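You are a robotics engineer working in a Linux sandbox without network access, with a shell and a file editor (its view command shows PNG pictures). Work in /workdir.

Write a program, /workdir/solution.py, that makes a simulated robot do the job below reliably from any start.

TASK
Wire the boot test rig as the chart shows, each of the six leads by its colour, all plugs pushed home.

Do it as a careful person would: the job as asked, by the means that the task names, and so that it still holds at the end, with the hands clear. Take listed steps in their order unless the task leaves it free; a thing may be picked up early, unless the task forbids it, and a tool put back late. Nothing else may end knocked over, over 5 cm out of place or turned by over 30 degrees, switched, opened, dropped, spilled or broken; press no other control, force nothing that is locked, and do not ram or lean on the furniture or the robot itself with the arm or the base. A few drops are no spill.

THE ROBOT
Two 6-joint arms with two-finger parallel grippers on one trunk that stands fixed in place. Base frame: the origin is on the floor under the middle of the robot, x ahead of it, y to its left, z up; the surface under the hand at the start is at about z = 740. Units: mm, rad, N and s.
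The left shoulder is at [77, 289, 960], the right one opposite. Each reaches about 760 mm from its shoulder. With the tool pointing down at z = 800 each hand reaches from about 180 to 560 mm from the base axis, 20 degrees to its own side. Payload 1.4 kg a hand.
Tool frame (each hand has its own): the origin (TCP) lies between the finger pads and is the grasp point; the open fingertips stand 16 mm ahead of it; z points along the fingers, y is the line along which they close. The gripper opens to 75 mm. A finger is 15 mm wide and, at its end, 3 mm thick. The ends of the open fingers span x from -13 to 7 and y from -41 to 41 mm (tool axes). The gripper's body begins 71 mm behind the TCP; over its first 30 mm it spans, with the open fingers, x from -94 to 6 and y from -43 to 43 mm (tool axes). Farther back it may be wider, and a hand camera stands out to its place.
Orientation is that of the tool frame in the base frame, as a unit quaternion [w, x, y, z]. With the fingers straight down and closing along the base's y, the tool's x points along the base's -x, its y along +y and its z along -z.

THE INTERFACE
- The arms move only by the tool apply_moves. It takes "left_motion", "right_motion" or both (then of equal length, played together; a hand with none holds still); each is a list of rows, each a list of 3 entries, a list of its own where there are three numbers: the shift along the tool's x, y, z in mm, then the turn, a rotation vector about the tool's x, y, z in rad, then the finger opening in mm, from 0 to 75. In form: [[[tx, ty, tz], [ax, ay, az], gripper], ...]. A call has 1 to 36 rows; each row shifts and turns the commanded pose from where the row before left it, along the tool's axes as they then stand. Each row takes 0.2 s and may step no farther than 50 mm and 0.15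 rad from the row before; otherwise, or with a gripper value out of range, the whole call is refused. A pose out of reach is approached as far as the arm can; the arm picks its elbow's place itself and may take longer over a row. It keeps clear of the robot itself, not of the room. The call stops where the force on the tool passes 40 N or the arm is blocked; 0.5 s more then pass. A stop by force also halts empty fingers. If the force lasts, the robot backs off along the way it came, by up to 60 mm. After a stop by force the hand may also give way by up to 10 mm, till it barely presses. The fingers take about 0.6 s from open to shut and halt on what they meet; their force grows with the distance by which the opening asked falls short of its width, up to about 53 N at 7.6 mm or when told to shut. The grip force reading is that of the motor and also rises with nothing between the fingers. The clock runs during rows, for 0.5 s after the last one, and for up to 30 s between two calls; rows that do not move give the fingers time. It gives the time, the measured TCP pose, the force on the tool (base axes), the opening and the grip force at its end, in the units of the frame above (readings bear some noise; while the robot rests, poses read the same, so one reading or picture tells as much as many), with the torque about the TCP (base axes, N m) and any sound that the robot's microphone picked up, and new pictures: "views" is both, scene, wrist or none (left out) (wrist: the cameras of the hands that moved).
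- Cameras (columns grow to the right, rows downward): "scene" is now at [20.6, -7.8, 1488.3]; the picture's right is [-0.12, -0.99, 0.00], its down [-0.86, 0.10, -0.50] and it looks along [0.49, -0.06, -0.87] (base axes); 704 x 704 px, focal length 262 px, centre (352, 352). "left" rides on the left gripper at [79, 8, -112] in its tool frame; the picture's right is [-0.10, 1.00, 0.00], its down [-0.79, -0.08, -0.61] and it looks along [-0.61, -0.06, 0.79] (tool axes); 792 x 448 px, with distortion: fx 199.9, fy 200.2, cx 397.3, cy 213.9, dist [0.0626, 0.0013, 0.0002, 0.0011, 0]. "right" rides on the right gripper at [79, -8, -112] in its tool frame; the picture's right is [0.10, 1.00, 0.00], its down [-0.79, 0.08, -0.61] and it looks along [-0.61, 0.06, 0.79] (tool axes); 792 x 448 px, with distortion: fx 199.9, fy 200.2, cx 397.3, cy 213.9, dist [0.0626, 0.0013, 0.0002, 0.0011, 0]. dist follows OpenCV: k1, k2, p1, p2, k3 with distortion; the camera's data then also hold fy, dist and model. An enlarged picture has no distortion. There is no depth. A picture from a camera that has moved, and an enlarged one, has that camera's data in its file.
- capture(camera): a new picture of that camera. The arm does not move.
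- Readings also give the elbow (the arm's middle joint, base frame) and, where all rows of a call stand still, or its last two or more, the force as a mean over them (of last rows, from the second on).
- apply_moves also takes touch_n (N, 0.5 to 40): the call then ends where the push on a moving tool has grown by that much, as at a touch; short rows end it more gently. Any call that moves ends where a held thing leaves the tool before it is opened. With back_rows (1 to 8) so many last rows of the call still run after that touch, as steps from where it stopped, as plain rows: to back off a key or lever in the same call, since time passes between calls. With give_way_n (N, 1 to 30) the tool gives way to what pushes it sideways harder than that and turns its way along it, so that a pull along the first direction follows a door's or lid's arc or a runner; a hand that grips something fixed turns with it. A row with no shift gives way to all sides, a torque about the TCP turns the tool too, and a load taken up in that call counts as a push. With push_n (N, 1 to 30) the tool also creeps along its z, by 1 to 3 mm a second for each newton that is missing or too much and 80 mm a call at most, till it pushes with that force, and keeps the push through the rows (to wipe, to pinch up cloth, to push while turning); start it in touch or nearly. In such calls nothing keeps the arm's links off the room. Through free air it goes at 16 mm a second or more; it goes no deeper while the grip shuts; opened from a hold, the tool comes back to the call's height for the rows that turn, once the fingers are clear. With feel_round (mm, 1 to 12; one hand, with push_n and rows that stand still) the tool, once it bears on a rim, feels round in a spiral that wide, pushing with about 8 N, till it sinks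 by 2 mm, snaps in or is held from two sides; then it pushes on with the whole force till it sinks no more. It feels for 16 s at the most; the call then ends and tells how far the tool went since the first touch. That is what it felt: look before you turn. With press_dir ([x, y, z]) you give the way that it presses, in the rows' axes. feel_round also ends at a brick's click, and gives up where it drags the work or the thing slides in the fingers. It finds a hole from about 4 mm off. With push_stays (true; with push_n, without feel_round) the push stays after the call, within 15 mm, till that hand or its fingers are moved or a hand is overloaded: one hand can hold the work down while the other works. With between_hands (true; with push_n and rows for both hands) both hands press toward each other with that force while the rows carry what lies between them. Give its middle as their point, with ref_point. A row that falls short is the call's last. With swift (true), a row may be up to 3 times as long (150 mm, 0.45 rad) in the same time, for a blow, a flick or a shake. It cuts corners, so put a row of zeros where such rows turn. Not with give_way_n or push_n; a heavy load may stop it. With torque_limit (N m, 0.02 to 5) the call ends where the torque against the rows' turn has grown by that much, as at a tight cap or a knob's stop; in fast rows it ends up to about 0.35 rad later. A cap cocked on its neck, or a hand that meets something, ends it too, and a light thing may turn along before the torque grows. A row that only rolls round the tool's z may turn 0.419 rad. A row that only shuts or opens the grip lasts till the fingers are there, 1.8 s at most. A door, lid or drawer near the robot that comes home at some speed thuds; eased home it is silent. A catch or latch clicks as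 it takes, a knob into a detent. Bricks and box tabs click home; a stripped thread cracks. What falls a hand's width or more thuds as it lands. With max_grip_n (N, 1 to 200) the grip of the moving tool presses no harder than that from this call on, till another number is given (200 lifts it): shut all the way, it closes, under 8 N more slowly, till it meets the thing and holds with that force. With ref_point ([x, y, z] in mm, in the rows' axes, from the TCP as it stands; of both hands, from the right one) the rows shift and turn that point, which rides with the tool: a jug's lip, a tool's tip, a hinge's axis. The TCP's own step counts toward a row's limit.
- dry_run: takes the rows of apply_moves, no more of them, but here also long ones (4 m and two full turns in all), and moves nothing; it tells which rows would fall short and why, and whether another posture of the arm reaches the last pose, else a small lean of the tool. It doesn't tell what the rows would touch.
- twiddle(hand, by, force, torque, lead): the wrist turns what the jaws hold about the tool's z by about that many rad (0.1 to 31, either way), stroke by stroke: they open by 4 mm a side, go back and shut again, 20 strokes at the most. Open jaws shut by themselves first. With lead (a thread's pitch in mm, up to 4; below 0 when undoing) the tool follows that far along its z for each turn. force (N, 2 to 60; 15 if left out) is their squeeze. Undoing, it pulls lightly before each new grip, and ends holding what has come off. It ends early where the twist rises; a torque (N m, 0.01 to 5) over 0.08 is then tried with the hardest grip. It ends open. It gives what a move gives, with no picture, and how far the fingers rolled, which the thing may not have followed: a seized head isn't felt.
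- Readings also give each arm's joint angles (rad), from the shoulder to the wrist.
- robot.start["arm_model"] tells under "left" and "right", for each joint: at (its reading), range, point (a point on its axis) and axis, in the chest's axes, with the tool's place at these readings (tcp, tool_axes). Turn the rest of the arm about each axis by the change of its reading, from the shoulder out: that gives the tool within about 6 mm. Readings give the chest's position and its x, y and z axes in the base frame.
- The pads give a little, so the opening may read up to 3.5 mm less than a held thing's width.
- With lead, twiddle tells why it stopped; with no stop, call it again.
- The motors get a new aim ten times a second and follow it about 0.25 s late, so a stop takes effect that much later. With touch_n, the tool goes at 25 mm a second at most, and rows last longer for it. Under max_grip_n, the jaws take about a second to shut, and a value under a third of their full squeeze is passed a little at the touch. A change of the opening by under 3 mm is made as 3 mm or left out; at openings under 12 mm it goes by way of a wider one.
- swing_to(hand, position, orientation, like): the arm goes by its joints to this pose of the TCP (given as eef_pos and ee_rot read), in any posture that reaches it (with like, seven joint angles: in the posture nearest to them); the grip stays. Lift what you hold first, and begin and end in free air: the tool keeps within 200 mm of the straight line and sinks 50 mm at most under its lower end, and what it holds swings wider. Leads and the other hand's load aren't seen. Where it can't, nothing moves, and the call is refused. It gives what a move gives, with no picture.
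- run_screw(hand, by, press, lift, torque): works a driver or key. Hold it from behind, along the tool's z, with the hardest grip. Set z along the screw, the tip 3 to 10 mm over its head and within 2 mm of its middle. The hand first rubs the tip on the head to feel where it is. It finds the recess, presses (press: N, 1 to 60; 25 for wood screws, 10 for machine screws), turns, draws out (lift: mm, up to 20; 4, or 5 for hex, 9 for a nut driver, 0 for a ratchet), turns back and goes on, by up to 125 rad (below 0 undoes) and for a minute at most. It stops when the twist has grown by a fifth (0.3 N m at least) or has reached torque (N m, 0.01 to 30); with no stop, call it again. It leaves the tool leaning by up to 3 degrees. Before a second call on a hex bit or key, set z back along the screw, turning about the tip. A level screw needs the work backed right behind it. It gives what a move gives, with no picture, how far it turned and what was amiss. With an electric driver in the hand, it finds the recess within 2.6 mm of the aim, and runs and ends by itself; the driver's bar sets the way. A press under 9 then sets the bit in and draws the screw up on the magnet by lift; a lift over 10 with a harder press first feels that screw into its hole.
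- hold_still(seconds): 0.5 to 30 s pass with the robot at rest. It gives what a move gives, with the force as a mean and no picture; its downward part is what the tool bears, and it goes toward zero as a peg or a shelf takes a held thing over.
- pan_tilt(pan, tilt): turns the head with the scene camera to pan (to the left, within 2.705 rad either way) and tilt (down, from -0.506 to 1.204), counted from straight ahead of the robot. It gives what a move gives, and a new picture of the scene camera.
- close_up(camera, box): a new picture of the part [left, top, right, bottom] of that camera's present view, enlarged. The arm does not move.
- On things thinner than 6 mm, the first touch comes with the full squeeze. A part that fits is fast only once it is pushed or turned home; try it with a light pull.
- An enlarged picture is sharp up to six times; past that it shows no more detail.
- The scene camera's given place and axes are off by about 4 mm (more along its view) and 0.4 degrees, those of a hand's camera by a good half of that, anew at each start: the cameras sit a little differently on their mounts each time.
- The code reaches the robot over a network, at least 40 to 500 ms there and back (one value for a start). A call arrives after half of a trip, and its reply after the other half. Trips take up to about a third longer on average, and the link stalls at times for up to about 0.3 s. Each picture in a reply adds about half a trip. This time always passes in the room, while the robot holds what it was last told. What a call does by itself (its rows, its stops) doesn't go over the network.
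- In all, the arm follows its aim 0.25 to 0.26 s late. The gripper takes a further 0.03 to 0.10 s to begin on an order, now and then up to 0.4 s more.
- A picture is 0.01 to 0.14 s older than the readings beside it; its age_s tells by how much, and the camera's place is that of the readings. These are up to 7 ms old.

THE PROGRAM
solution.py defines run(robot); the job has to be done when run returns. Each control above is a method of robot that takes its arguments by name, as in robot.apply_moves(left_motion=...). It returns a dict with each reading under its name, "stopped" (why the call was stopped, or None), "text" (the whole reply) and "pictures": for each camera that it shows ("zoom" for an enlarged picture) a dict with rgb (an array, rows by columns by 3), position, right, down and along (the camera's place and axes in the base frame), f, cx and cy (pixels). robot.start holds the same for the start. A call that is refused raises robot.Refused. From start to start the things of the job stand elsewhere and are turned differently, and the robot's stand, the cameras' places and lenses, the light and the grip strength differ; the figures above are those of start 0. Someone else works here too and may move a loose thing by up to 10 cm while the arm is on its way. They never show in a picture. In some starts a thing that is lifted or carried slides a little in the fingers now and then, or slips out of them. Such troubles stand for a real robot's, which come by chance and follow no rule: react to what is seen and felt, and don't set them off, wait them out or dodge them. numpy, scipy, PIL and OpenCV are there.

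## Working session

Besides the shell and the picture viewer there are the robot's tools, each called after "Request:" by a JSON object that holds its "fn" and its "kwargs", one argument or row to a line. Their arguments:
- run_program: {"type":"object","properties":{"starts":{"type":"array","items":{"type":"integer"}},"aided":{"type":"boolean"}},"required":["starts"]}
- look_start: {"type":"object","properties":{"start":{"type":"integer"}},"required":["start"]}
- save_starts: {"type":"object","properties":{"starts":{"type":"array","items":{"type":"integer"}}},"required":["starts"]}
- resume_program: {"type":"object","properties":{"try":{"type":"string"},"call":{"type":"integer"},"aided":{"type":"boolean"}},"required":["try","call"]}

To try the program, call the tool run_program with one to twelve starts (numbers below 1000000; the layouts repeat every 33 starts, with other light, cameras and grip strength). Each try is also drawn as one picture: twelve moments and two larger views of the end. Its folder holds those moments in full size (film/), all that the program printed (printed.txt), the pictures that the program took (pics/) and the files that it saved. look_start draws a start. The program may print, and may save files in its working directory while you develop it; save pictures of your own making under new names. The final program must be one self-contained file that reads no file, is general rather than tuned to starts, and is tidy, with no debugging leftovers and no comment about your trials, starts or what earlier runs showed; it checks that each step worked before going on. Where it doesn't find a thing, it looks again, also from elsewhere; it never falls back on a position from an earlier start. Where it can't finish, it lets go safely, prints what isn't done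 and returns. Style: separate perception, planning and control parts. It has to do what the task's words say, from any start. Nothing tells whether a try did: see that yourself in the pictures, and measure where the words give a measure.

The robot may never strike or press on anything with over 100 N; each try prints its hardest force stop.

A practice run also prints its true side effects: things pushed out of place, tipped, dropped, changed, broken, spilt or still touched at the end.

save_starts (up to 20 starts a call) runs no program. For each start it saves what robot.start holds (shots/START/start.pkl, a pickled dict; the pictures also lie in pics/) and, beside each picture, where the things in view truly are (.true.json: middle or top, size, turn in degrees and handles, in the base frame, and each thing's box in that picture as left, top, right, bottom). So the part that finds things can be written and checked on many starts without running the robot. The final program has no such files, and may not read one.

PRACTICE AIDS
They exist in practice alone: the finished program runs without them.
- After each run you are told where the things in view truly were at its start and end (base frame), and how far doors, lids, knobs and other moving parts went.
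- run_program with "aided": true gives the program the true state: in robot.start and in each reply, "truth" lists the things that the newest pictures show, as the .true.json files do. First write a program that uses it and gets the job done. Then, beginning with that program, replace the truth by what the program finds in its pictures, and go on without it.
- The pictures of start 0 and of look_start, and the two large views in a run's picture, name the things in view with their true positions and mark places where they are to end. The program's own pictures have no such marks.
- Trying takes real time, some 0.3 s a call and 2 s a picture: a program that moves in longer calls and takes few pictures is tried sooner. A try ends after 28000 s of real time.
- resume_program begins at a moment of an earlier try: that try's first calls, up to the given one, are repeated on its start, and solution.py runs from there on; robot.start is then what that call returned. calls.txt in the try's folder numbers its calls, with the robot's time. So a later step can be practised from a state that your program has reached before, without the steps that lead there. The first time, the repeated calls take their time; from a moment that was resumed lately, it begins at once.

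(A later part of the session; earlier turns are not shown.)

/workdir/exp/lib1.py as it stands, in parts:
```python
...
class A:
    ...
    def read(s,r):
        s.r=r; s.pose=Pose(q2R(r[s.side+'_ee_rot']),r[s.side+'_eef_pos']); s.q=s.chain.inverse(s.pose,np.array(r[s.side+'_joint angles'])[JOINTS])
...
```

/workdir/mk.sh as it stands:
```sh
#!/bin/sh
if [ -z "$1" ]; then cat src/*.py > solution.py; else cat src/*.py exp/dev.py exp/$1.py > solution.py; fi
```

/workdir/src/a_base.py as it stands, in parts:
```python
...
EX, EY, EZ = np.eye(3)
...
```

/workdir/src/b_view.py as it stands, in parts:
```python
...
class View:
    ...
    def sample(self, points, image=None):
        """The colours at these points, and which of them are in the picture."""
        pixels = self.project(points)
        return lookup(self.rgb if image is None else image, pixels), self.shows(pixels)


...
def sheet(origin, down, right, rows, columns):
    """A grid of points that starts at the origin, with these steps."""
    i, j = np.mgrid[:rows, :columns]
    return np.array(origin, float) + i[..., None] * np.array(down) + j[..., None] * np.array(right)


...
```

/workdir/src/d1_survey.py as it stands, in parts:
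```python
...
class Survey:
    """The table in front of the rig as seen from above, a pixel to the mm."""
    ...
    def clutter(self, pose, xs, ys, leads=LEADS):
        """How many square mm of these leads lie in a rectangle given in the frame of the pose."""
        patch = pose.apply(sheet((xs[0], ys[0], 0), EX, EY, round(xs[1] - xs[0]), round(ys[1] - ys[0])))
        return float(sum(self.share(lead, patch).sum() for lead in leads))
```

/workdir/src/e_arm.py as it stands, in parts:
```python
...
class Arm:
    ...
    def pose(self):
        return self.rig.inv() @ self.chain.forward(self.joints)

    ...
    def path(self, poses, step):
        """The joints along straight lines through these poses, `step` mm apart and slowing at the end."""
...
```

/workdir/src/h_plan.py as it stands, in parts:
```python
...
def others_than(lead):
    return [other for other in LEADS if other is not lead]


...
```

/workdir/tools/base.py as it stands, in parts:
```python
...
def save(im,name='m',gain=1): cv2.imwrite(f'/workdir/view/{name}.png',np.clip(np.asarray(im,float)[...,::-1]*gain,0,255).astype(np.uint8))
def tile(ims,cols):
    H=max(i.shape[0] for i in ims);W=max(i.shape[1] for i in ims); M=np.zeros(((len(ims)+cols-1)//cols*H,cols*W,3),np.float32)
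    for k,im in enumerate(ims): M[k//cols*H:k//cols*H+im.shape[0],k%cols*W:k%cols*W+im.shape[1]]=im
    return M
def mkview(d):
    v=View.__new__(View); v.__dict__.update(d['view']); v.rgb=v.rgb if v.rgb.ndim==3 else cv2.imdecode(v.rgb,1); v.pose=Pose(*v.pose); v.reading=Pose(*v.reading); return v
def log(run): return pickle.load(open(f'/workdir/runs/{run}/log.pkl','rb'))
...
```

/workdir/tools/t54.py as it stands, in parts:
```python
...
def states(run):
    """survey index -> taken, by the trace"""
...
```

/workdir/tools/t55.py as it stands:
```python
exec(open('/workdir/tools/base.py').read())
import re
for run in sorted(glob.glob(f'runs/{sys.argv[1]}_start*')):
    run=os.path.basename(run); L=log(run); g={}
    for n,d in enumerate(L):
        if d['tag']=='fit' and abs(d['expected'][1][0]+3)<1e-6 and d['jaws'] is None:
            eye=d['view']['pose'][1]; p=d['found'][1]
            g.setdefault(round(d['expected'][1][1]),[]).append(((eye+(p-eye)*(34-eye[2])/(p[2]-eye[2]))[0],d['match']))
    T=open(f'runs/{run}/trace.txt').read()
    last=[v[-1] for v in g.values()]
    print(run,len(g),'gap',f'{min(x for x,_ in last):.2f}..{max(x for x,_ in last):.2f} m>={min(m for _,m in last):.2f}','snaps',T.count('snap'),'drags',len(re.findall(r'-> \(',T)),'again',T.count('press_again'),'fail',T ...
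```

View /workdir/view/m.png

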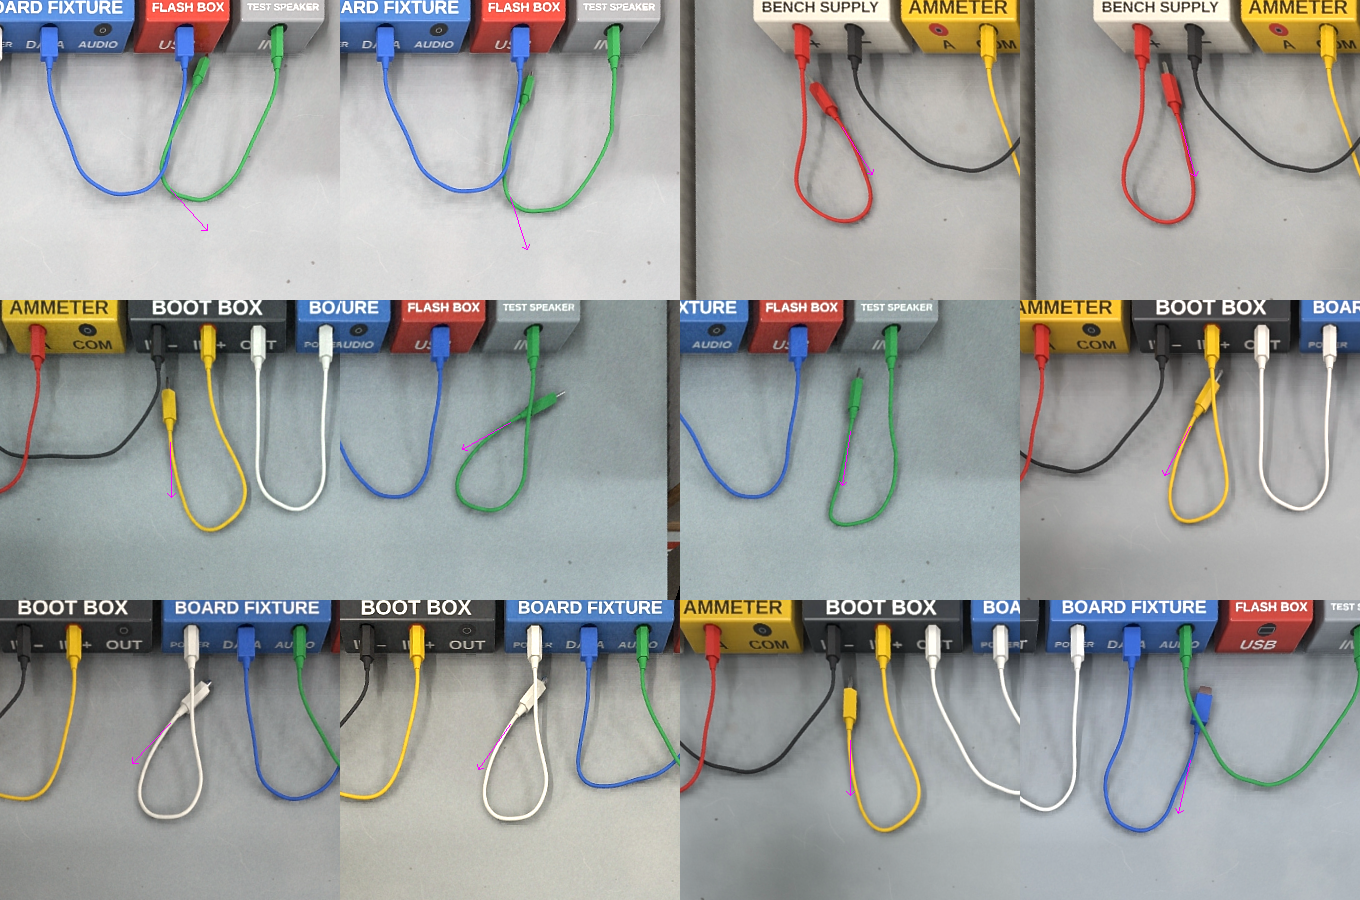

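```bash
cd /workdir && ./mk.sh full && python3 -c "import ast;ast.parse(open('solution.py').read())"
```

```text
(no output)
```

Request:
{"fn": "run_program", "kwargs": {
  "starts": [53,39,86,70,57,59,60,64,65]
}}

```text
start 53: the program ran to its end; ended at 1192 s after 523 calls; force stops 0; side effects: none; picture: runs/024_start53/film.png
truly, at the start (base frame, mm): red lead middle [315.0, 291.0, 742.0]; red plug middle [386.0, 358.0, 746.0], turned -64.0 degrees; red plug middle [412.0, 304.0, 746.0], turned -64.0 degrees; black lead middle [350.0, 140.0, 742.0]; black plug middle [428.0, 200.0, 746.0], turned -71.0 degrees; black plug middle [448.0, 143.0, 746.0], turned -71.0 degrees; yellow lead middle [356.0, -1.0, 744.0]; yellow plug middle [431.0, 76.0, 746.0], turned -57.0 degrees; yellow plug middle [441.0, 16.0, 746.0], turned -54.0 degrees; white lead middle [392.0, -64.0, 743.0]; white plug middle [475.0, -38.0, 746.0], turned -95.0 degrees; white plug middle [490.0, -88.0, 746.0], turned -89.0 degrees; blue lead middle [375.0, -189.0, 744.0]; blue plug middle [454.0, -131.0, 744.0], turned -73.0 degrees; blue plug middle [466.0, -190.0, 744.0], turned -70.0 degrees; green lead middle [384.0, -264.0, 744.0]
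truly, at the end (base frame, mm): red lead middle [444.0, 289.0, 758.0]; red plug middle [532.0, 355.0, 774.0], turned -90.0 degrees; red plug middle [532.0, 224.0, 774.0], turned -90.0 degrees; black lead middle [457.0, 205.0, 756.0]; black plug middle [532.0, 305.0, 774.0], turned -90.0 degrees; black plug middle [532.0, 108.0, 774.0], turned -90.0 degrees; yellow lead middle [443.0, 108.0, 761.0]; yellow plug middle [532.0, 176.0, 774.0], turned -90.0 degrees; yellow plug middle [532.0, 60.0, 774.0], turned -90.0 degrees; white lead middle [450.0, 9.0, 760.0]; white plug middle [529.0, 12.0, 774.0], turned -90.0 degrees; white plug middle [529.0, -53.0, 774.0], turned -90.0 degrees; blue lead middle [449.0, -162.0, 762.0]; blue plug middle [528.0, -106.0, 774.0], turned -89.0 degrees; blue plug middle [528.0, -235.0, 774.0], turned -90.0 degrees; green lead middle [451.0, -235.0, 759.0]
The right hand stops: the lead is caught.
All twelve plugs are home.

start 39: the program ran to its end; ended at 998 s after 496 calls; force stops 1, the hardest at 40 N; side effects: none; picture: runs/024_start39/film.png
truly, at the start (base frame, mm): red lead middle [280.0, 244.0, 742.0]; red plug middle [376.0, 263.0, 746.0], turned -96.0 degrees; red plug middle [370.0, 204.0, 746.0], turned -96.0 degrees; black lead middle [315.0, 97.0, 743.0]; black plug middle [397.0, 151.0, 746.0], turned -74.0 degrees; black plug middle [414.0, 93.0, 746.0], turned -75.0 degrees; yellow lead middle [398.0, 91.0, 742.0]; yellow plug middle [495.0, 100.0, 746.0], turned -102.0 degrees; yellow plug middle [482.0, 42.0, 746.0], turned -102.0 degrees; white lead middle [318.0, -104.0, 742.0]; white plug middle [402.0, -59.0, 746.0], turned -80.0 degrees; white plug middle [413.0,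 -118.0, 746.0], turned -80.0 degrees; blue lead middle [354.0, -202.0, 742.0]; blue plug middle [446.0, -177.0, 744.0], turned -93.0 degrees; blue plug middle [443.0, -237.0, 744.0], turned -93.0 degrees; green lead middle [376.0, -313.0, 742.0]
truly, at the end (base frame, mm): red lead middle [444.0, 238.0, 757.0]; red plug middle [532.0, 305.0, 774.0], turned -90.0 degrees; red plug middle [532.0, 174.0, 774.0], turned -90.0 degrees; black lead middle [454.0, 158.0, 764.0]; black plug middle [532.0, 255.0, 774.0], turned -90.0 degrees; black plug middle [532.0, 58.0, 774.0], turned -91.0 degrees; yellow lead middle [443.0, 68.0, 757.0]; yellow plug middle [532.0, 126.0, 774.0], turned -90.0 degrees; yellow plug middle [532.0, 10.0, 774.0], turned -90.0 degrees; white lead middle [440.0, -71.0, 759.0]; white plug middle [529.0, -38.0, 774.0], turned -90.0 degrees; white plug middle [528.0, -103.0, 774.0], turned -90.0 degrees; blue lead middle [444.0, -220.0, 758.0]; blue plug middle [528.0, -155.0, 774.0], turned -90.0 degrees; blue plug middle [528.0, -285.0, 774.0], turned -91.0 degrees; green lead middle [448.0, -290.0, 762.0]
The left hand stops: stopped in row 1 (left hand): the force on the tool passed its limit at 40 N (the readings are from after the stop); the commanded pose is now the measured one.
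The left hand stops: the plug doesn't show between the fingers.
All twelve plugs are home.

start 86: the program ran to its end; ended at 785 s after 345 calls; force stops 0; side effects: none; picture: runs/024_start86/film.png
truly, at the start (base frame, mm): red lead middle [315.0, 291.0, 742.0]; red plug middle [386.0, 358.0, 746.0], turned -64.0 degrees; red plug middle [412.0, 304.0, 746.0], turned -64.0 degrees; black lead middle [350.0, 140.0, 742.0]; black plug middle [428.0, 200.0, 746.0], turned -71.0 degrees; black plug middle [448.0, 143.0, 746.0], turned -71.0 degrees; yellow lead middle [356.0, -1.0, 744.0]; yellow plug middle [431.0, 76.0, 746.0], turned -57.0 degrees; yellow plug middle [441.0, 16.0, 746.0], turned -54.0 degrees; white lead middle [392.0, -64.0, 743.0]; white plug middle [475.0, -38.0, 746.0], turned -95.0 degrees; white plug middle [490.0, -88.0, 746.0], turned -89.0 degrees; blue lead middle [375.0, -189.0, 744.0]; blue plug middle [454.0, -131.0, 744.0], turned -73.0 degrees; blue plug middle [466.0, -190.0, 744.0], turned -70.0 degrees; green lead middle [384.0, -264.0, 744.0]
truly, at the end (base frame, mm): red lead middle [444.0, 289.0, 758.0]; red plug middle [532.0, 355.0, 774.0], turned -90.0 degrees; red plug middle [532.0, 224.0, 774.0], turned -90.0 degrees; black lead middle [457.0, 205.0, 758.0]; black plug middle [532.0, 305.0, 774.0], turned -90.0 degrees; black plug middle [532.0, 108.0, 774.0], turned -91.0 degrees; yellow lead middle [444.0, 107.0, 760.0]; yellow plug middle [532.0, 176.0, 774.0], turned -90.0 degrees; yellow plug middle [532.0, 60.0, 774.0], turned -90.0 degrees; white lead middle [450.0, 9.0, 761.0]; white plug middle [529.0, 12.0, 774.0], turned -91.0 degrees; white plug middle [529.0, -53.0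, 774.0], turned -90.0 degrees; blue lead middle [443.0, -171.0, 759.0]; blue plug middle [528.0, -105.0, 774.0], turned -90.0 degrees; blue plug middle [528.0, -235.0, 774.0], turned -90.0 degrees; green lead middle [449.0, -241.0, 759.0]
All twelve plugs are home.

start 70: the program ran to its end; ended at 705 s after 354 calls; force stops 0; side effects: none; picture: runs/024_start70/film.png
truly, at the start (base frame, mm): red lead middle [364.0, 517.0, 742.0]; red plug middle [462.0, 521.0, 746.0], turned -105.0 degrees; red plug middle [446.0, 463.0, 746.0], turned -105.0 degrees; black lead middle [383.0, 314.0, 742.0]; black plug middle [458.0, 378.0, 746.0], turned -68.0 degrees; black plug middle [480.0, 322.0, 746.0], turned -68.0 degrees; yellow lead middle [378.0, 159.0, 742.0]; yellow plug middle [440.0, 236.0, 746.0], turned -56.0 degrees; yellow plug middle [473.0, 186.0, 746.0], turned -56.0 degrees; white lead middle [346.0, 55.0, 742.0]; white plug middle [424.0, 109.0, 746.0], turned -74.0 degrees; white plug middle [441.0, 52.0, 746.0], turned -74.0 degrees; blue lead middle [343.0, -125.0, 742.0]; blue plug middle [421.0, -70.0, 744.0], turned -73.0 degrees; blue plug middle [438.0, -128.0, 744.0], turned -73.0 degrees; green lead middle [373.0, -260.0, 742.0]
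truly, at the end (base frame, mm): red lead middle [444.0, 389.0, 760.0]; red plug middle [532.0, 455.0, 774.0], turned -90.0 degrees; red plug middle [532.0, 324.0, 774.0], turned -90.0 degrees; black lead middle [455.0, 307.0, 761.0]; black plug middle [532.0, 405.0, 774.0], turned -90.0 degrees; black plug middle [532.0, 208.0, 774.0], turned -90.0 degrees; yellow lead middle [443.0, 217.0, 757.0]; yellow plug middle [532.0, 276.0, 774.0], turned -90.0 degrees; yellow plug middle [532.0, 160.0, 774.0], turned -90.0 degrees; white lead middle [440.0, 79.0, 758.0]; white plug middle [529.0, 112.0, 774.0], turned -90.0 degrees; white plug middle [529.0, 47.0, 774.0], turned -90.0 degrees; blue lead middle [444.0, -70.0, 759.0]; blue plug middle [528.0, -5.0, 774.0], turned -90.0 degrees; blue plug middle [528.0, -135.0, 774.0], turned -91.0 degrees; green lead middle [448.0, -141.0, 762.0]
The left hand stops: the plug doesn't show between the fingers.
All twelve plugs are home.

start 57: the program ran to its end; ended at 766 s after 363 calls; force stops 0; side effects: none; picture: runs/024_start57/film.png
truly, at the start (base frame, mm): red lead middle [240.0, 339.0, 742.0]; red plug middle [335.0, 315.0, 746.0], turned -122.0 degrees; red plug middle [303.0, 264.0, 746.0], turned -122.0 degrees; black lead middle [343.0, 200.0, 742.0]; black plug middle [442.0, 205.0, 746.0], turned -105.0 degrees; black plug middle [426.0, 147.0, 746.0], turned -105.0 degrees; yellow lead middle [274.0, 49.0, 742.0]; yellow plug middle [356.0, 102.0, 746.0], turned -74.0 degrees; yellow plug middle [372.0, 45.0, 746.0], turned -74.0 degrees; white lead middle [325.0, -108.0, 743.0]; white plug middle [408.0, -61.0, 746.0], turned -80.0 degrees; white plug middle [420.0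, -121.0, 746.0], turned -79.0 degrees; blue lead middle [298.0, -153.0, 743.0]; blue plug middle [392.0, -171.0, 745.0], turned -121.0 degrees; blue plug middle [362.0, -224.0, 744.0], turned -118.0 degrees; green lead middle [284.0, -390.0, 742.0]
truly, at the end (base frame, mm): red lead middle [394.0, 289.0, 758.0]; red plug middle [482.0, 355.0, 774.0], turned -90.0 degrees; red plug middle [482.0, 224.0, 774.0], turned -90.0 degrees; black lead middle [405.0, 205.0, 760.0]; black plug middle [482.0, 305.0, 774.0], turned -89.0 degrees; black plug middle [482.0, 108.0, 774.0], turned -90.0 degrees; yellow lead middle [393.0, 118.0, 758.0]; yellow plug middle [482.0, 176.0, 774.0], turned -90.0 degrees; yellow plug middle [482.0, 60.0, 774.0], turned -90.0 degrees; white lead middle [396.0, -46.0, 761.0]; white plug middle [479.0, 12.0, 774.0], turned -90.0 degrees; white plug middle [479.0, -53.0, 774.0], turned -90.0 degrees; blue lead middle [399.0, -151.0, 759.0]; blue plug middle [478.0, -105.0, 774.0], turned -90.0 degrees; blue plug middle [478.0, -235.0, 775.0], turned -90.0 degrees; green lead middle [398.0, -241.0, 761.0]
All twelve plugs are home.

start 59: the program ran to its end; ended at 744 s after 345 calls; force stops 0; side effects: none; picture: runs/024_start59/film.png
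truly, at the start (base frame, mm): red lead middle [353.0, 360.0, 742.0]; red plug middle [450.0, 348.0, 746.0], turned -115.0 degrees; red plug middle [425.0, 293.0, 746.0], turned -115.0 degrees; black lead middle [329.0, 167.0, 742.0]; black plug middle [417.0, 211.0, 746.0], turned -81.0 degrees; black plug middle [426.0, 151.0, 746.0], turned -81.0 degrees; yellow lead middle [316.0, 80.0, 742.0]; yellow plug middle [414.0, 82.0, 746.0], turned -106.0 degrees; yellow plug middle [397.0, 25.0, 746.0], turned -106.0 degrees; white lead middle [388.0, -14.0, 742.0]; white plug middle [483.0, -7.0, 746.0], turned -104.0 degrees; white plug middle [468.0, -66.0, 746.0], turned -104.0 degrees; blue lead middle [331.0, -202.0, 742.0]; blue plug middle [416.0, -158.0, 744.0], turned -81.0 degrees; blue plug middle [425.0, -218.0, 744.0], turned -81.0 degrees; green lead middle [391.0, -368.0, 742.0]
truly, at the end (base frame, mm): red lead middle [444.0, 289.0, 757.0]; red plug middle [532.0, 355.0, 774.0], turned -90.0 degrees; red plug middle [532.0, 224.0, 774.0], turned -90.0 degrees; black lead middle [454.0, 206.0, 762.0]; black plug middle [532.0, 305.0, 774.0], turned -90.0 degrees; black plug middle [532.0, 108.0, 774.0], turned -90.0 degrees; yellow lead middle [442.0, 118.0, 760.0]; yellow plug middle [532.0, 176.0, 774.0], turned -90.0 degrees; yellow plug middle [532.0, 60.0, 774.0], turned -90.0 degrees; white lead middle [440.0, -21.0, 758.0]; white plug middle [529.0, 12.0, 774.0], turned -90.0 degrees; white plug middle [529.0, -53.0, 774.0], turned -90.0 degrees; blue lead middle [444.0, -170.0, 758.0]; blue plug middle [528.0, -105.0, 774.0], turned -90.0 degrees; blue plug middle [528.0, -235.0, 774.0], turned -91.0 degrees; green lead middle [448.0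, -240.0, 761.0]
All twelve plugs are home.

start 60: the program ran to its end; ended at 1075 s after 508 calls; force stops 1, the hardest at 43 N; side effects: none; picture: runs/024_start60/film.png
truly, at the start (base frame, mm): red lead middle [343.0, 381.0, 742.0]; red plug middle [413.0, 450.0, 746.0], turned -63.0 degrees; red plug middle [440.0, 396.0, 746.0], turned -63.0 degrees; black lead middle [289.0, 297.0, 742.0]; black plug middle [386.0, 315.0, 746.0], turned -97.0 degrees; black plug middle [378.0, 255.0, 746.0], turned -97.0 degrees; yellow lead middle [380.0, 207.0, 742.0]; yellow plug middle [477.0, 190.0, 746.0], turned -118.0 degrees; yellow plug middle [448.0, 137.0, 746.0], turned -118.0 degrees; white lead middle [327.0, 72.0, 742.0]; white plug middle [418.0, 46.0, 746.0], turned -124.0 degrees; white plug middle [384.0, -4.0, 746.0], turned -124.0 degrees; blue lead middle [370.0, -122.0, 742.0]; blue plug middle [461.0, -94.0, 744.0], turned -92.0 degrees; blue plug middle [459.0, -154.0, 744.0], turned -92.0 degrees; green lead middle [331.0, -219.0, 742.0]
truly, at the end (base frame, mm): red lead middle [444.0, 389.0, 758.0]; red plug middle [532.0, 455.0, 774.0], turned -90.0 degrees; red plug middle [532.0, 324.0, 774.0], turned -90.0 degrees; black lead middle [454.0, 307.0, 763.0]; black plug middle [532.0, 405.0, 774.0], turned -90.0 degrees; black plug middle [532.0, 208.0, 774.0], turned -91.0 degrees; yellow lead middle [443.0, 217.0, 757.0]; yellow plug middle [532.0, 276.0, 774.0], turned -90.0 degrees; yellow plug middle [532.0, 160.0, 774.0], turned -90.0 degrees; white lead middle [440.0, 80.0, 758.0]; white plug middle [529.0, 112.0, 774.0], turned -90.0 degrees; white plug middle [529.0, 47.0, 774.0], turned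 -91.0 degrees; blue lead middle [445.0, -69.0, 756.0]; blue plug middle [528.0, -5.0, 774.0], turned -90.0 degrees; blue plug middle [528.0, -135.0, 774.0], turned -90.0 degrees; green lead middle [450.0, -139.0, 756.0]
The right hand stops: stopped in row 20 (right hand): the force on the tool passed its limit at 43 N (the readings are from after the stop); the commanded pose is now the measured one.
All twelve plugs are home.

start 64: the program ran to its end; ended at 841 s after 413 calls; force stops 0; side effects: none; picture: runs/024_start64/film.png
truly, at the start (base frame, mm): red lead middle [286.0, 344.0, 742.0]; red plug middle [383.0, 327.0, 746.0], turned -118.0 degrees; red plug middle [355.0, 274.0, 746.0], turned -118.0 degrees; black lead middle [357.0, 162.0, 742.0]; black plug middle [438.0, 218.0, 746.0], turned -74.0 degrees; black plug middle [455.0, 160.0, 746.0], turned -74.0 degrees; yellow lead middle [309.0, 33.0, 744.0]; yellow plug middle [401.0, 61.0, 746.0], turned -88.0 degrees; yellow plug middle [403.0, 10.0, 746.0], turned -89.0 degrees; white lead middle [329.0, -37.0, 742.0]; white plug middle [425.0, -42.0, 746.0], turned -112.0 degrees; white plug middle [402.0, -98.0, 746.0], turned -112.0 degrees; blue lead middle [379.0, -192.0, 742.0]; blue plug middle [463.0, -149.0, 744.0], turned -81.0 degrees; blue plug middle [472.0, -208.0, 744.0], turned -81.0 degrees; green lead middle [324.0, -335.0, 742.0]
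truly, at the end (base frame, mm): red lead middle [444.0, 290.0, 758.0]; red plug middle [532.0, 355.0, 774.0], turned -90.0 degrees; red plug middle [532.0, 224.0, 774.0], turned -90.0 degrees; black lead middle [455.0, 206.0, 759.0]; black plug middle [532.0, 305.0, 774.0], turned -90.0 degrees; black plug middle [532.0, 108.0, 774.0], turned -90.0 degrees; yellow lead middle [443.0, 118.0, 758.0]; yellow plug middle [532.0, 176.0, 774.0], turned -90.0 degrees; yellow plug middle [532.0, 60.0, 774.0], turned -90.0 degrees; white lead middle [440.0, -21.0, 758.0]; white plug middle [529.0, 12.0, 774.0], turned -90.0 degrees; white plug middle [529.0, -53.0, 774.0], turned -90.0 degrees; blue lead middle [444.0, -170.0, 758.0]; blue plug middle [528.0, -105.0, 774.0], turned -90.0 degrees; blue plug middle [528.0, -235.0, 774.0], turned -90.0 degrees; green lead middle [448.0, -241.0, 762.0]
All twelve plugs are home.

start 65: the program ran to its end; ended at 758 s after 342 calls; force stops 0; side effects: none; picture: runs/024_start65/film.png
truly, at the start (base frame, mm): red lead middle [359.0, 344.0, 742.0]; red plug middle [456.0, 360.0, 746.0], turned -99.0 degrees; red plug middle [446.0, 300.0, 746.0], turned -99.0 degrees; black lead middle [344.0, 190.0, 742.0]; black plug middle [442.0, 195.0, 746.0], turned -105.0 degrees; black plug middle [426.0, 137.0, 746.0], turned -105.0 degrees; yellow lead middle [324.0, 25.0, 744.0]; yellow plug middle [404.0, 81.0, 746.0], turned -72.0 degrees; yellow plug middle [423.0, 24.0, 746.0], turned -73.0 degrees; white lead middle [403.0, 7.0, 742.0]; white plug middle [495.0, 32.0, 746.0], turned -94.0 degrees; white plug middle [491.0, -28.0, 746.0], turned -94.0 degrees; blue lead middle [391.0, -163.0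, 742.0]; blue plug middle [486.0, -172.0, 744.0], turned -114.0 degrees; blue plug middle [462.0, -227.0, 744.0], turned -114.0 degrees; green lead middle [398.0, -337.0, 742.0]
truly, at the end (base frame, mm): red lead middle [444.0, 291.0, 757.0]; red plug middle [532.0, 355.0, 774.0], turned -90.0 degrees; red plug middle [532.0, 224.0, 774.0], turned -90.0 degrees; black lead middle [455.0, 207.0, 761.0]; black plug middle [532.0, 305.0, 774.0], turned -90.0 degrees; black plug middle [532.0, 108.0, 774.0], turned -90.0 degrees; yellow lead middle [443.0, 119.0, 758.0]; yellow plug middle [532.0, 176.0, 774.0], turned -90.0 degrees; yellow plug middle [532.0, 60.0, 774.0], turned -90.0 degrees; white lead middle [440.0, -21.0, 758.0]; white plug middle [529.0, 12.0, 774.0], turned -90.0 degrees; white plug middle [529.0, -53.0, 774.0], turned -90.0 degrees; blue lead middle [444.0, -170.0, 758.0]; blue plug middle [528.0, -105.0, 774.0], turned -90.0 degrees; blue plug middle [528.0, -235.0, 774.0], turned -91.0 degrees; green lead middle [449.0, -240.0, 760.0]
All twelve plugs are home.
```

```bash
cd /workdir; python3 tools/t55.py 024; for s in 53 39 60; do echo "--- $s"; grep -E "^(==|  FAILED)" runs/024_start$s/trace.txt | sed 's/back False//; s/array//' | cut -c1-120; done
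```

```text
024_start39 12 gap -0.56..-0.02 m>=0.85 snaps 13 drags 0 again 3 fail 2 blocked 2 lost 6 ease 22 other set()
024_start53 12 gap -0.37..0.14 m>=0.82 snaps 12 drags 4 again 3 fail 1 blocked 4 lost 2 ease 24 other set()
024_start57 12 gap -0.31..0.21 m>=0.80 snaps 14 drags 0 again 1 fail 0 blocked 12 lost 4 ease 17 other set()
024_start59 12 gap -0.24..1.03 m>=0.75 snaps 14 drags 0 again 0 fail 0 blocked 6 lost 1 ease 19 other set()
024_start60 12 gap -0.51..0.03 m>=0.80 snaps 14 drags 4 again 3 fail 1 blocked 4 lost 5 ease 25 other set()
024_start64 12 gap -0.53..0.03 m>=0.78 snaps 15 drags 0 again 2 fail 0 blocked 8 lost 2 ease 20 other set()
024_start65 12 gap -0.42..0.10 m>=0.75 snaps 12 drags 0 again 0 fail 0 blocked 8 lost 0 ease 20 other set()
024_start70 12 gap -0.22..0.05 m>=0.81 snaps 12 drags 1 again 0 fail 1 blocked 0 lost 4 ease 18 other set()
024_start86 12 gap -0.45..-0.02 m>=0.85 snaps 15 drags 0 again 0 fail 0 blocked 6 lost 0 ease 21 other set()
--- 53
== black at [-82.01 132.96] yaw 20 sc 1.05 left cost 0.76 tilt 30  -> boot IN-
== black at [-103.04  201.72] yaw 48 sc 1.01 left cost -0.39 tilt 30  -> supply -
== yellow at [-90.98   9.52] yaw 36 sc 1.04 left cost 0.84 tilt 30  -> boot IN+
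== yellow at [-61.14 109.68] yaw 20 sc 1.05 left cost 0.04 tilt 30  -> ammeter COM
== white at [-29.76 -46.37] yaw -48 sc 1.03 left cost 0.76 tilt 30  -> boot OUT
== white at [-63.63 -85.4 ] yaw -48 sc 1.03 right cost -0.93 tilt 30  -> fixture POWER
== red at [-143.61  348.58] yaw 24 sc 1.02 left cost 1.17 tilt 30  -> supply +
== red at [-108.09  257.5 ] yaw -48 sc 0.97 left cost -0.23 tilt 30  -> ammeter A
== green at [ -58.41 -328.86] yaw -12 sc 1.07 right cost 1.53 tilt 30  -> speaker IN
== blue at [ -77.06 -140.07] yaw 32 sc 0.93 right cost 1.68 tilt 30  -> fixture DATA
== blue at [ -20.87 -188.49] yaw 32 sc 0.83 right cost 4.47 tilt 30  -> flash USB
== green at [-129.19 -237.04] yaw 43 sc 0.00 right cost 11.40 tilt 17  -> (([-169.26, -274.72,    5.02]), 43)
== green at [-128.38 -248.45] yaw 10 sc 0.00 right cost 11.47 tilt 0  -> (([-182.65, -239.52,    5.02]), 10)
== green at [ -85.28 -255.66] yaw -24 sc 1.01 right cost 9.12 tilt 17  -> (([ -92.  , -199.17,    5.02]), 0)
== green at [ -67.1  -240.91] yaw -20 sc 1.02 right cost 3.95 tilt 30  -> fixture AUDIO
  FAILED Failed('the lead is caught') 
== green at [ -55.75 -225.07] yaw -8 sc 1.00 right cost 10.82 tilt 17  -> (([ -92.  , -172.  ,    5.02]), 0)
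== green at [ -66.53 -174.61] yaw 32 sc 1.03 right cost 1.08 tilt 30  -> fixture AUDIO
== inspect
== press_again (([   0., -250.,   34.]), False)
== inspect
== press_again (([   0., -250.,   34.]), False)
== press_again (([   0., -250.,   34.]), True)
== inspect
--- 39
== blue at [ -81.49 -142.55] yaw -4 sc 1.01 right cost 0.72 tilt 30  -> fixture DATA
== blue at [ -79.86 -210.6 ] yaw -36 sc 1.02 right cost -0.75 tilt 30  -> flash USB
== white at [-114.31  -79.09] yaw 12 sc 1.08 right cost 0.95 tilt 30  -> fixture POWER
== press_again (([  0., -68.,  34.]), False)
== white at [-124.17    7.61] yaw 56 sc 1.05 right cost -0.46 tilt 30  -> boot OUT
== green at [ -60.18 -309.57] yaw -32 sc 1.06 right cost 1.22 tilt 30  -> fixture AUDIO
== green at [ -95.   -363.12] yaw -60 sc 1.07 right cost -0.68 tilt 30  -> speaker IN
== red at [-153.44  296.35] yaw -8 sc 1.03 left cost 1.30 tilt 30  -> supply +
  FAILED Halted('stopped in row 1 (left hand): the force on the tool passed its limit at 40 N (the readings are from aft
== yellow at [-33.78 132.18] yaw -12 sc 1.03 left cost 1.42 tilt 30  -> ammeter COM
== yellow at [-43.93  73.78] yaw -4 sc 1.02 left cost 0.06 tilt 30  -> boot IN+
== black at [-112.81  131.08] yaw 20 sc 1.04 left cost 0.98 tilt 30  -> boot IN-
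  FAILED Failed("the plug doesn't show between the fingers") 
== red at [-160.02  237.84] yaw -4 sc 1.03 left cost 1.72 tilt 30  -> ammeter A
== red at [-154.1   328.31] yaw 72 sc 1.01 left cost 0.16 tilt 30  -> supply +
== black at [-132.29  190.19] yaw 16 sc 1.03 left cost 1.74 tilt 30  -> supply -
== black at [-114.42  109.68] yaw -56 sc 0.81 left cost 1.55 tilt 17  -> boot IN-
== inspect
== press_again (([  0., -68.,  34.]), False)
== inspect
== press_again (([  0., -68.,  34.]), False)
== inspect
--- 60
== blue at [ -68.24 -268.46] yaw 0 sc 0.99 right cost 0.61 tilt 30  -> flash USB
== blue at [ -66.11 -208.62] yaw 0 sc 1.00 right cost -0.58 tilt 30  -> fixture DATA
== yellow at [-54.15  68.61] yaw -28 sc 1.02 left cost 0.89 tilt 30  -> ammeter COM
== yellow at [-85.04  13.68] yaw -48 sc 1.01 left cost 0.26 tilt 30  -> boot IN+
== red at [-116.07  342.32] yaw 28 sc 1.03 left cost 0.96 tilt 30  -> supply +
== red at [-78.22 262.96] yaw -28 sc 0.95 left cost -0.59 tilt 30  -> ammeter A
== white at [-110.67  -79.23] yaw -36 sc 1.06 left cost 1.10 tilt 30  -> boot OUT
== white at [-148.56 -134.58] yaw -72 sc 1.06 left cost -0.07 tilt 30  -> fixture POWER
== green at [-127.49 -405.8 ] yaw -24 sc 1.07 right cost 1.17 tilt 30  -> speaker IN
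== black at [-142.91  198.75] yaw -4 sc 0.91 left cost 1.37 tilt 30  -> supply -
== black at [-163.51  123.01] yaw -88 sc 0.78 left cost 0.15 tilt 30  -> boot IN-
== green at [ -47.93 -345.83] yaw -44 sc 0.98 right cost 6.92 tilt 17  -> (([ -92.  , -172.  ,    5.02]), 0)
  FAILED Halted('stopped in row 20 (right hand): the force on the tool passed its limit at 43 N (the readings are from a
== green at [ -42.9  -323.88] yaw -64 sc 0.00 right cost 9.01 tilt 17  -> (([ -87.76, -292.05,    5.02]), -64)
== green at [ -60.98 -301.06] yaw -45 sc 0.00 right cost 9.56 tilt 17  -> (([ -97.97, -260.36,    5.02]), -45)
== green at [ -64.29 -260.49] yaw 0 sc 0.00 right cost 10.76 tilt 17  -> (([-119.29, -260.49,    5.02]), 0)
== green at [ -73.34 -253.44] yaw 12 sc 1.07 right cost 1.31 tilt 30  -> fixture AUDIO
== inspect
== press_again (([  0., 340.,  34.]), False)
== inspect
== press_again (([  0., 340.,  34.]), False)
== inspect
== press_again (([  0., 340.,  34.]), False)
```

```bash
cd /workdir && cat > tools/t65.py <<'EOF'
exec(open('/workdir/tools/base.py').read())
for run in sorted(glob.glob(f'runs/{sys.argv[1]}_start*')):
    run=os.path.basename(run); L=log(run); g={}
    for n,d in enumerate(L):
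        if d['tag']=='fit' and abs(d['expected'][1][0]+3)<1e-6 and d['jaws'] is None:
            eye=d['view']['pose'][1]; p=d['found'][1]
            g.setdefault(round(d['expected'][1][1]),[]).append((n,(eye+(p-eye)*(34-eye[2])/(p[2]-eye[2]))[0],d['match']))
    for y,v in g.items():
        if max(abs(x) for _,x,_ in v)>.58: print(run,y,' '.join(f'#{n}:{x:.2f}({m:.2f})' for n,x,m in v))
EOF
python3 tools/t65.py 024; python3 tools/t65.py 022; python3 tools/t65.py 021;  grep -A26 -m1 "== white at \[-114" runs/024_start39/trace.txt | tail -16 | cut -c1-170
```

```text
024_start39 -68 #51:-0.68(0.88) #53:-0.70(0.87) #57:-0.59(0.88) #239:-0.68(0.88) #243:-0.51(0.89) #269:-0.60(0.89) #273:-0.63(0.89) #299:-0.56(0.89)
024_start53 -250 #189:0.18(0.77) #258:-0.80(0.76) #262:-1.00(0.82) #288:-0.89(0.72) #292:-1.11(0.73) #300:0.06(0.84) #326:0.12(0.84)
024_start57 290 #32:-2.31(0.93) #34:-2.53(0.95) #38:-0.01(0.93) #203:-0.05(0.97)
024_start59 -68 #143:0.06(0.81) #211:1.03(0.82)
024_start60 340 #94:-0.66(0.93) #96:-0.55(0.94) #230:-0.71(0.94) #234:-0.59(0.94) #260:-0.68(0.92) #264:-0.55(0.95) #292:-0.62(0.94) #296:-0.51(0.92)
024_start60 -340 #162:-0.13(0.96) #257:-0.41(0.92) #289:-0.60(0.91) #319:-0.38(0.91)
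024_start64 -340 #86:-0.73(0.91) #88:-0.71(0.92) #92:-0.72(0.92) #230:-0.85(0.94) #234:-0.69(0.91) #260:-0.53(0.91)
021_start36 -340 #212:-0.81(0.91) #214:-0.69(0.91) #218:-0.21(0.92) #243:-0.15(0.95)
021_start38 209 #193:-6.15(0.95) #195:-6.21(0.96) #199:-0.16(0.95) #206:-0.17(0.95)
021_start41 -68 #108:-0.26(0.88) #219:-0.81(0.91) #223:-0.14(0.94) #249:-0.14(0.96)
021_start58 -68 #63:-0.03(0.85) #235:-0.04(0.87) #261:0.77(0.87)
021_start58 161 #101:-0.79(0.86) #103:-0.79(0.80) #107:-0.58(0.81) #222:-0.63(0.79) #227:-0.21(0.82) #253:-0.23(0.80)
    look#47 t=143.9 ok=True p=[-32.48 -67.18  41.85] corr=[-0.05  0.11 -0.05] [ 0.09  0.09 -0.07] w=12.4
      tip err [-0.71  0.82 -0.55] [-0.05  0.08  0.29]
    push 2 tip=[  0.74 -68.43  34.09] rot=[-0.17  0.28  0.35] f=[-6.2, -0.5, 1.3]
    push 7 tip=[  3.59 -68.58  34.53] rot=[-0.06  0.13  0.15] f=[-11.0, -2.6, 1.5]
    look#48 t=147.5 ok=True p=[-29.21 -67.96  42.53] corr=[-1.03  0.55 -0.43] [-0.09  0.13  0.17] w=12.4
      tip err [2.53 0.05 0.03] [-0.15  0.26  0.32]
    fit#49 barrel m=0.78 p=[ -7.32 -68.05  34.17] d=[-0.04 -0.05  0.1 ] [-0.15 -0.08 -0.09]
    push 11 tip=[  4.59 -68.37  34.6 ] rot=[-0.24 -0.06  0.08] f=[-15.5, -3.2, 0.3]
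    push 16 tip=[  7.49 -69.03  35.25] rot=[-0.25 -0.39  0.09] f=[-20.7, -3.3, 1.2]
    !! right 153.3 ['heard: snap'] None
    push 21 tip=[ 12.02 -69.33  35.87] rot=[-0.24 -0.71 -0.01] f=[-21.7, -1.6, -0.9]
    look#50 t=158.9 ok=True p=[-30.96 -67.28  70.02] corr=[ 1.03 -1.02  0.54] [ 0.14 -0.16 -0.16] w=28.3
    fit#51 barrel m=0.88 p=[ -1.17 -68.07  34.31] d=[ 1.83 -0.07  0.31] [-0.85 -0.08  0.23]
    look#52 t=168.1 ok=True p=[-21.6  -64.45  77.47] corr=[ 0.93 -1.63  0.25] [-0.05  0.03 -0.19] w=28.3
    fit#53 barrel m=0.87 p=[ -1.03 -68.11  34.23] d=[ 1.97 -0.11  0.23] [-0.96 -0.09  0.23]
== press_again (array([  0., -68.,  34.]), False)
```

```bash
cd /workdir && grep -B6 "FAILED" runs/024_start39/trace.txt | grep -v ^survey | cut -c1-170; echo; grep -B7 "FAILED" runs/024_start60/trace.txt | cut -c1-170; echo; grep -B7 "FAILED" runs/024_start70/trace.txt | grep -v ^survey| cut -c1-170; grep -o "^survey#[0-9]*" runs/024_start60/trace.txt | tail -6 | tr '\n' ' '; grep -o "^survey#[0-9]*" runs/024_start53/trace.txt | tail -7 | tr '\n' ' '
```

```text
== red at [-153.44  296.35] yaw -8 sc 1.03 left cost 1.30 tilt 30 back False -> supply +
    look#109 t=356.8 ok=True p=[-138.93  301.6   134.49] corr=[-7.54  0.62  8.02] [ 0.86 -3.85 -1.51] w=29.2
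    look#110 t=359.9 ok=False p=[-176.87  298.42   45.5 ] corr=[0. 0. 0.] [0. 0. 0.] w=29.2
    fit#111 banana m=0.97 p=[-154.85  297.16    7.99] d=[-1.52  0.61  1.92] [-0.23  0.17  1.48]
    !! left 373.8 [] stopped in row 1 (left hand): the force on the tool passed its limit at 40 N (the readings are from after the stop); the commanded pose is now the me
    !! right 373.8 [] stopped in row 1 (left hand): the force on the tool passed its limit at 40 N (the readings are from after the stop); the commanded pose is now the m
  FAILED Halted('stopped in row 1 (left hand): the force on the tool passed its limit at 40 N (the readings are from after the stop); the commanded pose is now the measur
--
    look#148 t=494.7 ok=False p=[-133.14  123.37   46.17] corr=[0. 0. 0.] [0. 0. 0.] w=28.3
    fit#149 banana m=0.94 p=[-115.77  131.4     8.87] d=[-2.67  1.32  2.81] [ 1.31 -0.49 -1.5 ]
    shut [-0.88  5.38  5.47] 11.3 [-4.2, 2.3, 5.9]
    look#150 t=512.5 ok=True p=[-137.14  128.29   44.5 ] corr=[ 1.31 -1.79 -2.78] [ 0.11 -0.14  0.03] w=11.3
    fit#151 banana m=0.56 p=[-123.21  137.32   27.27] d=[-4.99  2.69 -2.18] [-34.24   2.53   0.75]
    fit#152 banana m=0.45 p=[-116.79  136.48   28.64] d=[ 0.83 -0.13 -0.79] [-0.    0.39  0.18]
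  FAILED Failed("the plug doesn't show between the fingers") 

survey#197 red(-137,238,-80;0.59) yel(-150,79,156;0.56) blu(-151,-170,104;0.52) gre(-36,-358,-44;0.98)
== green at [ -47.93 -345.83] yaw -44 sc 0.98 right cost 6.92 tilt 17 back False -> (array([ -92.  , -172.  ,    5.02]), 0)
    look#199 t=634.0 ok=True p=[ -64.57 -320.51  130.63] corr=[-1.1   0.97  1.08] [-0.02 -0.23 -0.23] w=26.0
    look#200 t=638.0 ok=True p=[ -57.45 -332.58   48.24] corr=[ 1.65  0.23 -0.39] [-0.09  0.04 -0.08] w=26.0
    shut [4.84 9.95 1.72] 1.0 [-3.6, 1.7, 3.3]
    !! right 655.3 [] stopped in row 20 (right hand): the force on the tool passed its limit at 43 N (the readings are from after the stop); the commanded pose is now the
    !! left 655.3 [] stopped in row 20 (right hand): the force on the tool passed its limit at 43 N (the readings are from after the stop); the commanded pose is now the 
  FAILED Halted('stopped in row 20 (right hand): the force on the tool passed its limit at 43 N (the readings are from after the stop); the commanded pose is now the meas

    look#33 t=110.7 ok=True p=[-118.17    0.5   124.88] corr=[-1.64  1.34 -2.97] [-0.18 -0.24  0.05] w=28.3
    look#34 t=114.4 ok=True p=[-115.76   -1.11   50.01] corr=[0.42 0.83 2.45] [ 0.07 -0.05 -0.06] w=28.3
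    fit#35 barrel m=0.76 p=[-103.73   11.88    6.67] d=[-3.88  4.42  0.6 ] [-14.53  -0.98   7.38]
    shut [ 1.26 -1.76  0.06] 12.9 [-0.6, -0.2, 4.6]
    look#36 t=124.7 ok=True p=[-137.09  -17.89   40.97] corr=[ 1.03  1.52 -0.65] [-0.1  -0.24 -0.07] w=12.9
    fit#37 barrel m=0.47 p=[-125.03    0.55   26.41] d=[-1.11  3.4  -5.18] [10.07 12.78 -1.24]
    fit#38 barrel m=0.42 p=[-120.92    0.14   31.59] d=[ 1.67  0.26 -0.06] [-0.52 -1.65  1.11]
  FAILED Failed("the plug doesn't show between the fingers") 
survey#180 survey#197 survey#201 survey#205 survey#209 survey#213 survey#171 survey#190 survey#195 survey#199 survey#203 survey#214 survey#218 
```

```bash
cd /workdir && cat > /tmp/a.py <<'EOF'
exec(open('tools/t54.py').read().split("if __name__")[0])
def top(run,n,y0,y1,k=.5):
    L=log(run); vs=[mkview(d) for d in L[n:n+2] if d['tag']=='table']
    grid=sheet((30,y1,6),-EX*k,-EY*k,int(220/k),int((y1-y0)/k)); rgb=np.zeros(grid.shape,np.float32)
    for v in vs:
        c,i=v.sample(grid); rgb[i]=c[i]
    return rgb*1.3
L=log('024_start60'); n70=[n for n in states('024_start70') if n<33][-1]
ims=[top('024_start60',197,-420,-200),mkview(L[200]).rgb[:440,180:620],top('024_start60',201,-420,-200),top('024_start70',n70,-80,140),mkview(log('024_start70')[34]).rgb[:440,180:620],top('024_start53',203,-360,-140)]
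save(tile(ims,3))
L=log('024_start70'); S=Survey([mkview(d) for d in L[n70:n70+2]],states('024_start70')[n70])
for p in S.plugs:
    if p.lead.name=='white': print(p.pose.p,math.degrees(p.pose.yaw),p.score,[round(S.clutter(p.pose,(-27,-5),(y,y+2),others_than(p.lead))) for y in range(-16,16,2)])
EOF
python3 /tmp/a.py; grep -B14 "lead is caught" runs/024_start53/trace.txt | grep -v ^survey | cut -c1-150
```

```text
[-97.97  10.6    6.06] 36.0 0.9062289 [0, 0, 0, 0, 0, 0, 0, 0, 0, 0, 3, 36, 39, 6, 0, 0]
    look#202 t=723.7 ok=True p=[-104.49 -246.4    47.2 ] corr=[ 0.25  0.17 -1.94] [ 0.13  0.07 -0.  ] w=25.2
    shut [-0.72 -0.16 -1.03] 10.9 [1.0, 1.0, 6.3]
== green at [ -67.1  -240.91] yaw -20 sc 1.02 right cost 3.95 tilt 30 back False -> fixture AUDIO
    look#205 t=747.2 ok=True p=[ -88.38 -233.71  131.09] corr=[-0.63  0.33  1.42] [-0.08 -0.    0.07] w=25.5
    look#206 t=750.4 ok=True p=[ -86.95 -232.85   47.85] corr=[ 1.37  0.07 -0.7 ] [-0.01  0.06 -0.08] w=25.5
    fit#207 jack m=0.89 p=[ -69.83 -240.11    5.68] d=[-2.84 -0.19  0.65] [-0.8   0.68  0.04]
    shut [-1.26  0.42 -0.5 ] 12.0 [-1.5, -0.8, 5.1]
    look#208 t=765.7 ok=True p=[-100.19 -227.     52.33] corr=[ 1.44 -1.23  0.83] [-0.01 -0.27  0.03] w=11.7
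    fit#209 jack m=0.84 p=[ -79.04 -236.27   45.04] d=[-1.33 -0.65  0.18] [-9.5   1.04  0.34]
    look#210 t=770.5 ok=True p=[ -56.74 -205.7    43.81] corr=[-1.06 -0.01 -0.7 ] [-0.3   0.08 -0.25] w=11.2
    fit#211 jack m=0.80 p=[ -33.66 -209.83   32.58] d=[ 1.06 -0.05 -1.93] [-3.31  5.88 -3.03]
    look#213 t=774.8 ok=True p=[ -46.73 -208.26   39.05] corr=[-0.15  0.98  0.08] [0.03 0.   0.05] w=11.2
      tip err [ -8.56 -39.97  -5.32] [-6.37  1.51 -5.24]
  FAILED Failed('the lead is caught') 
```

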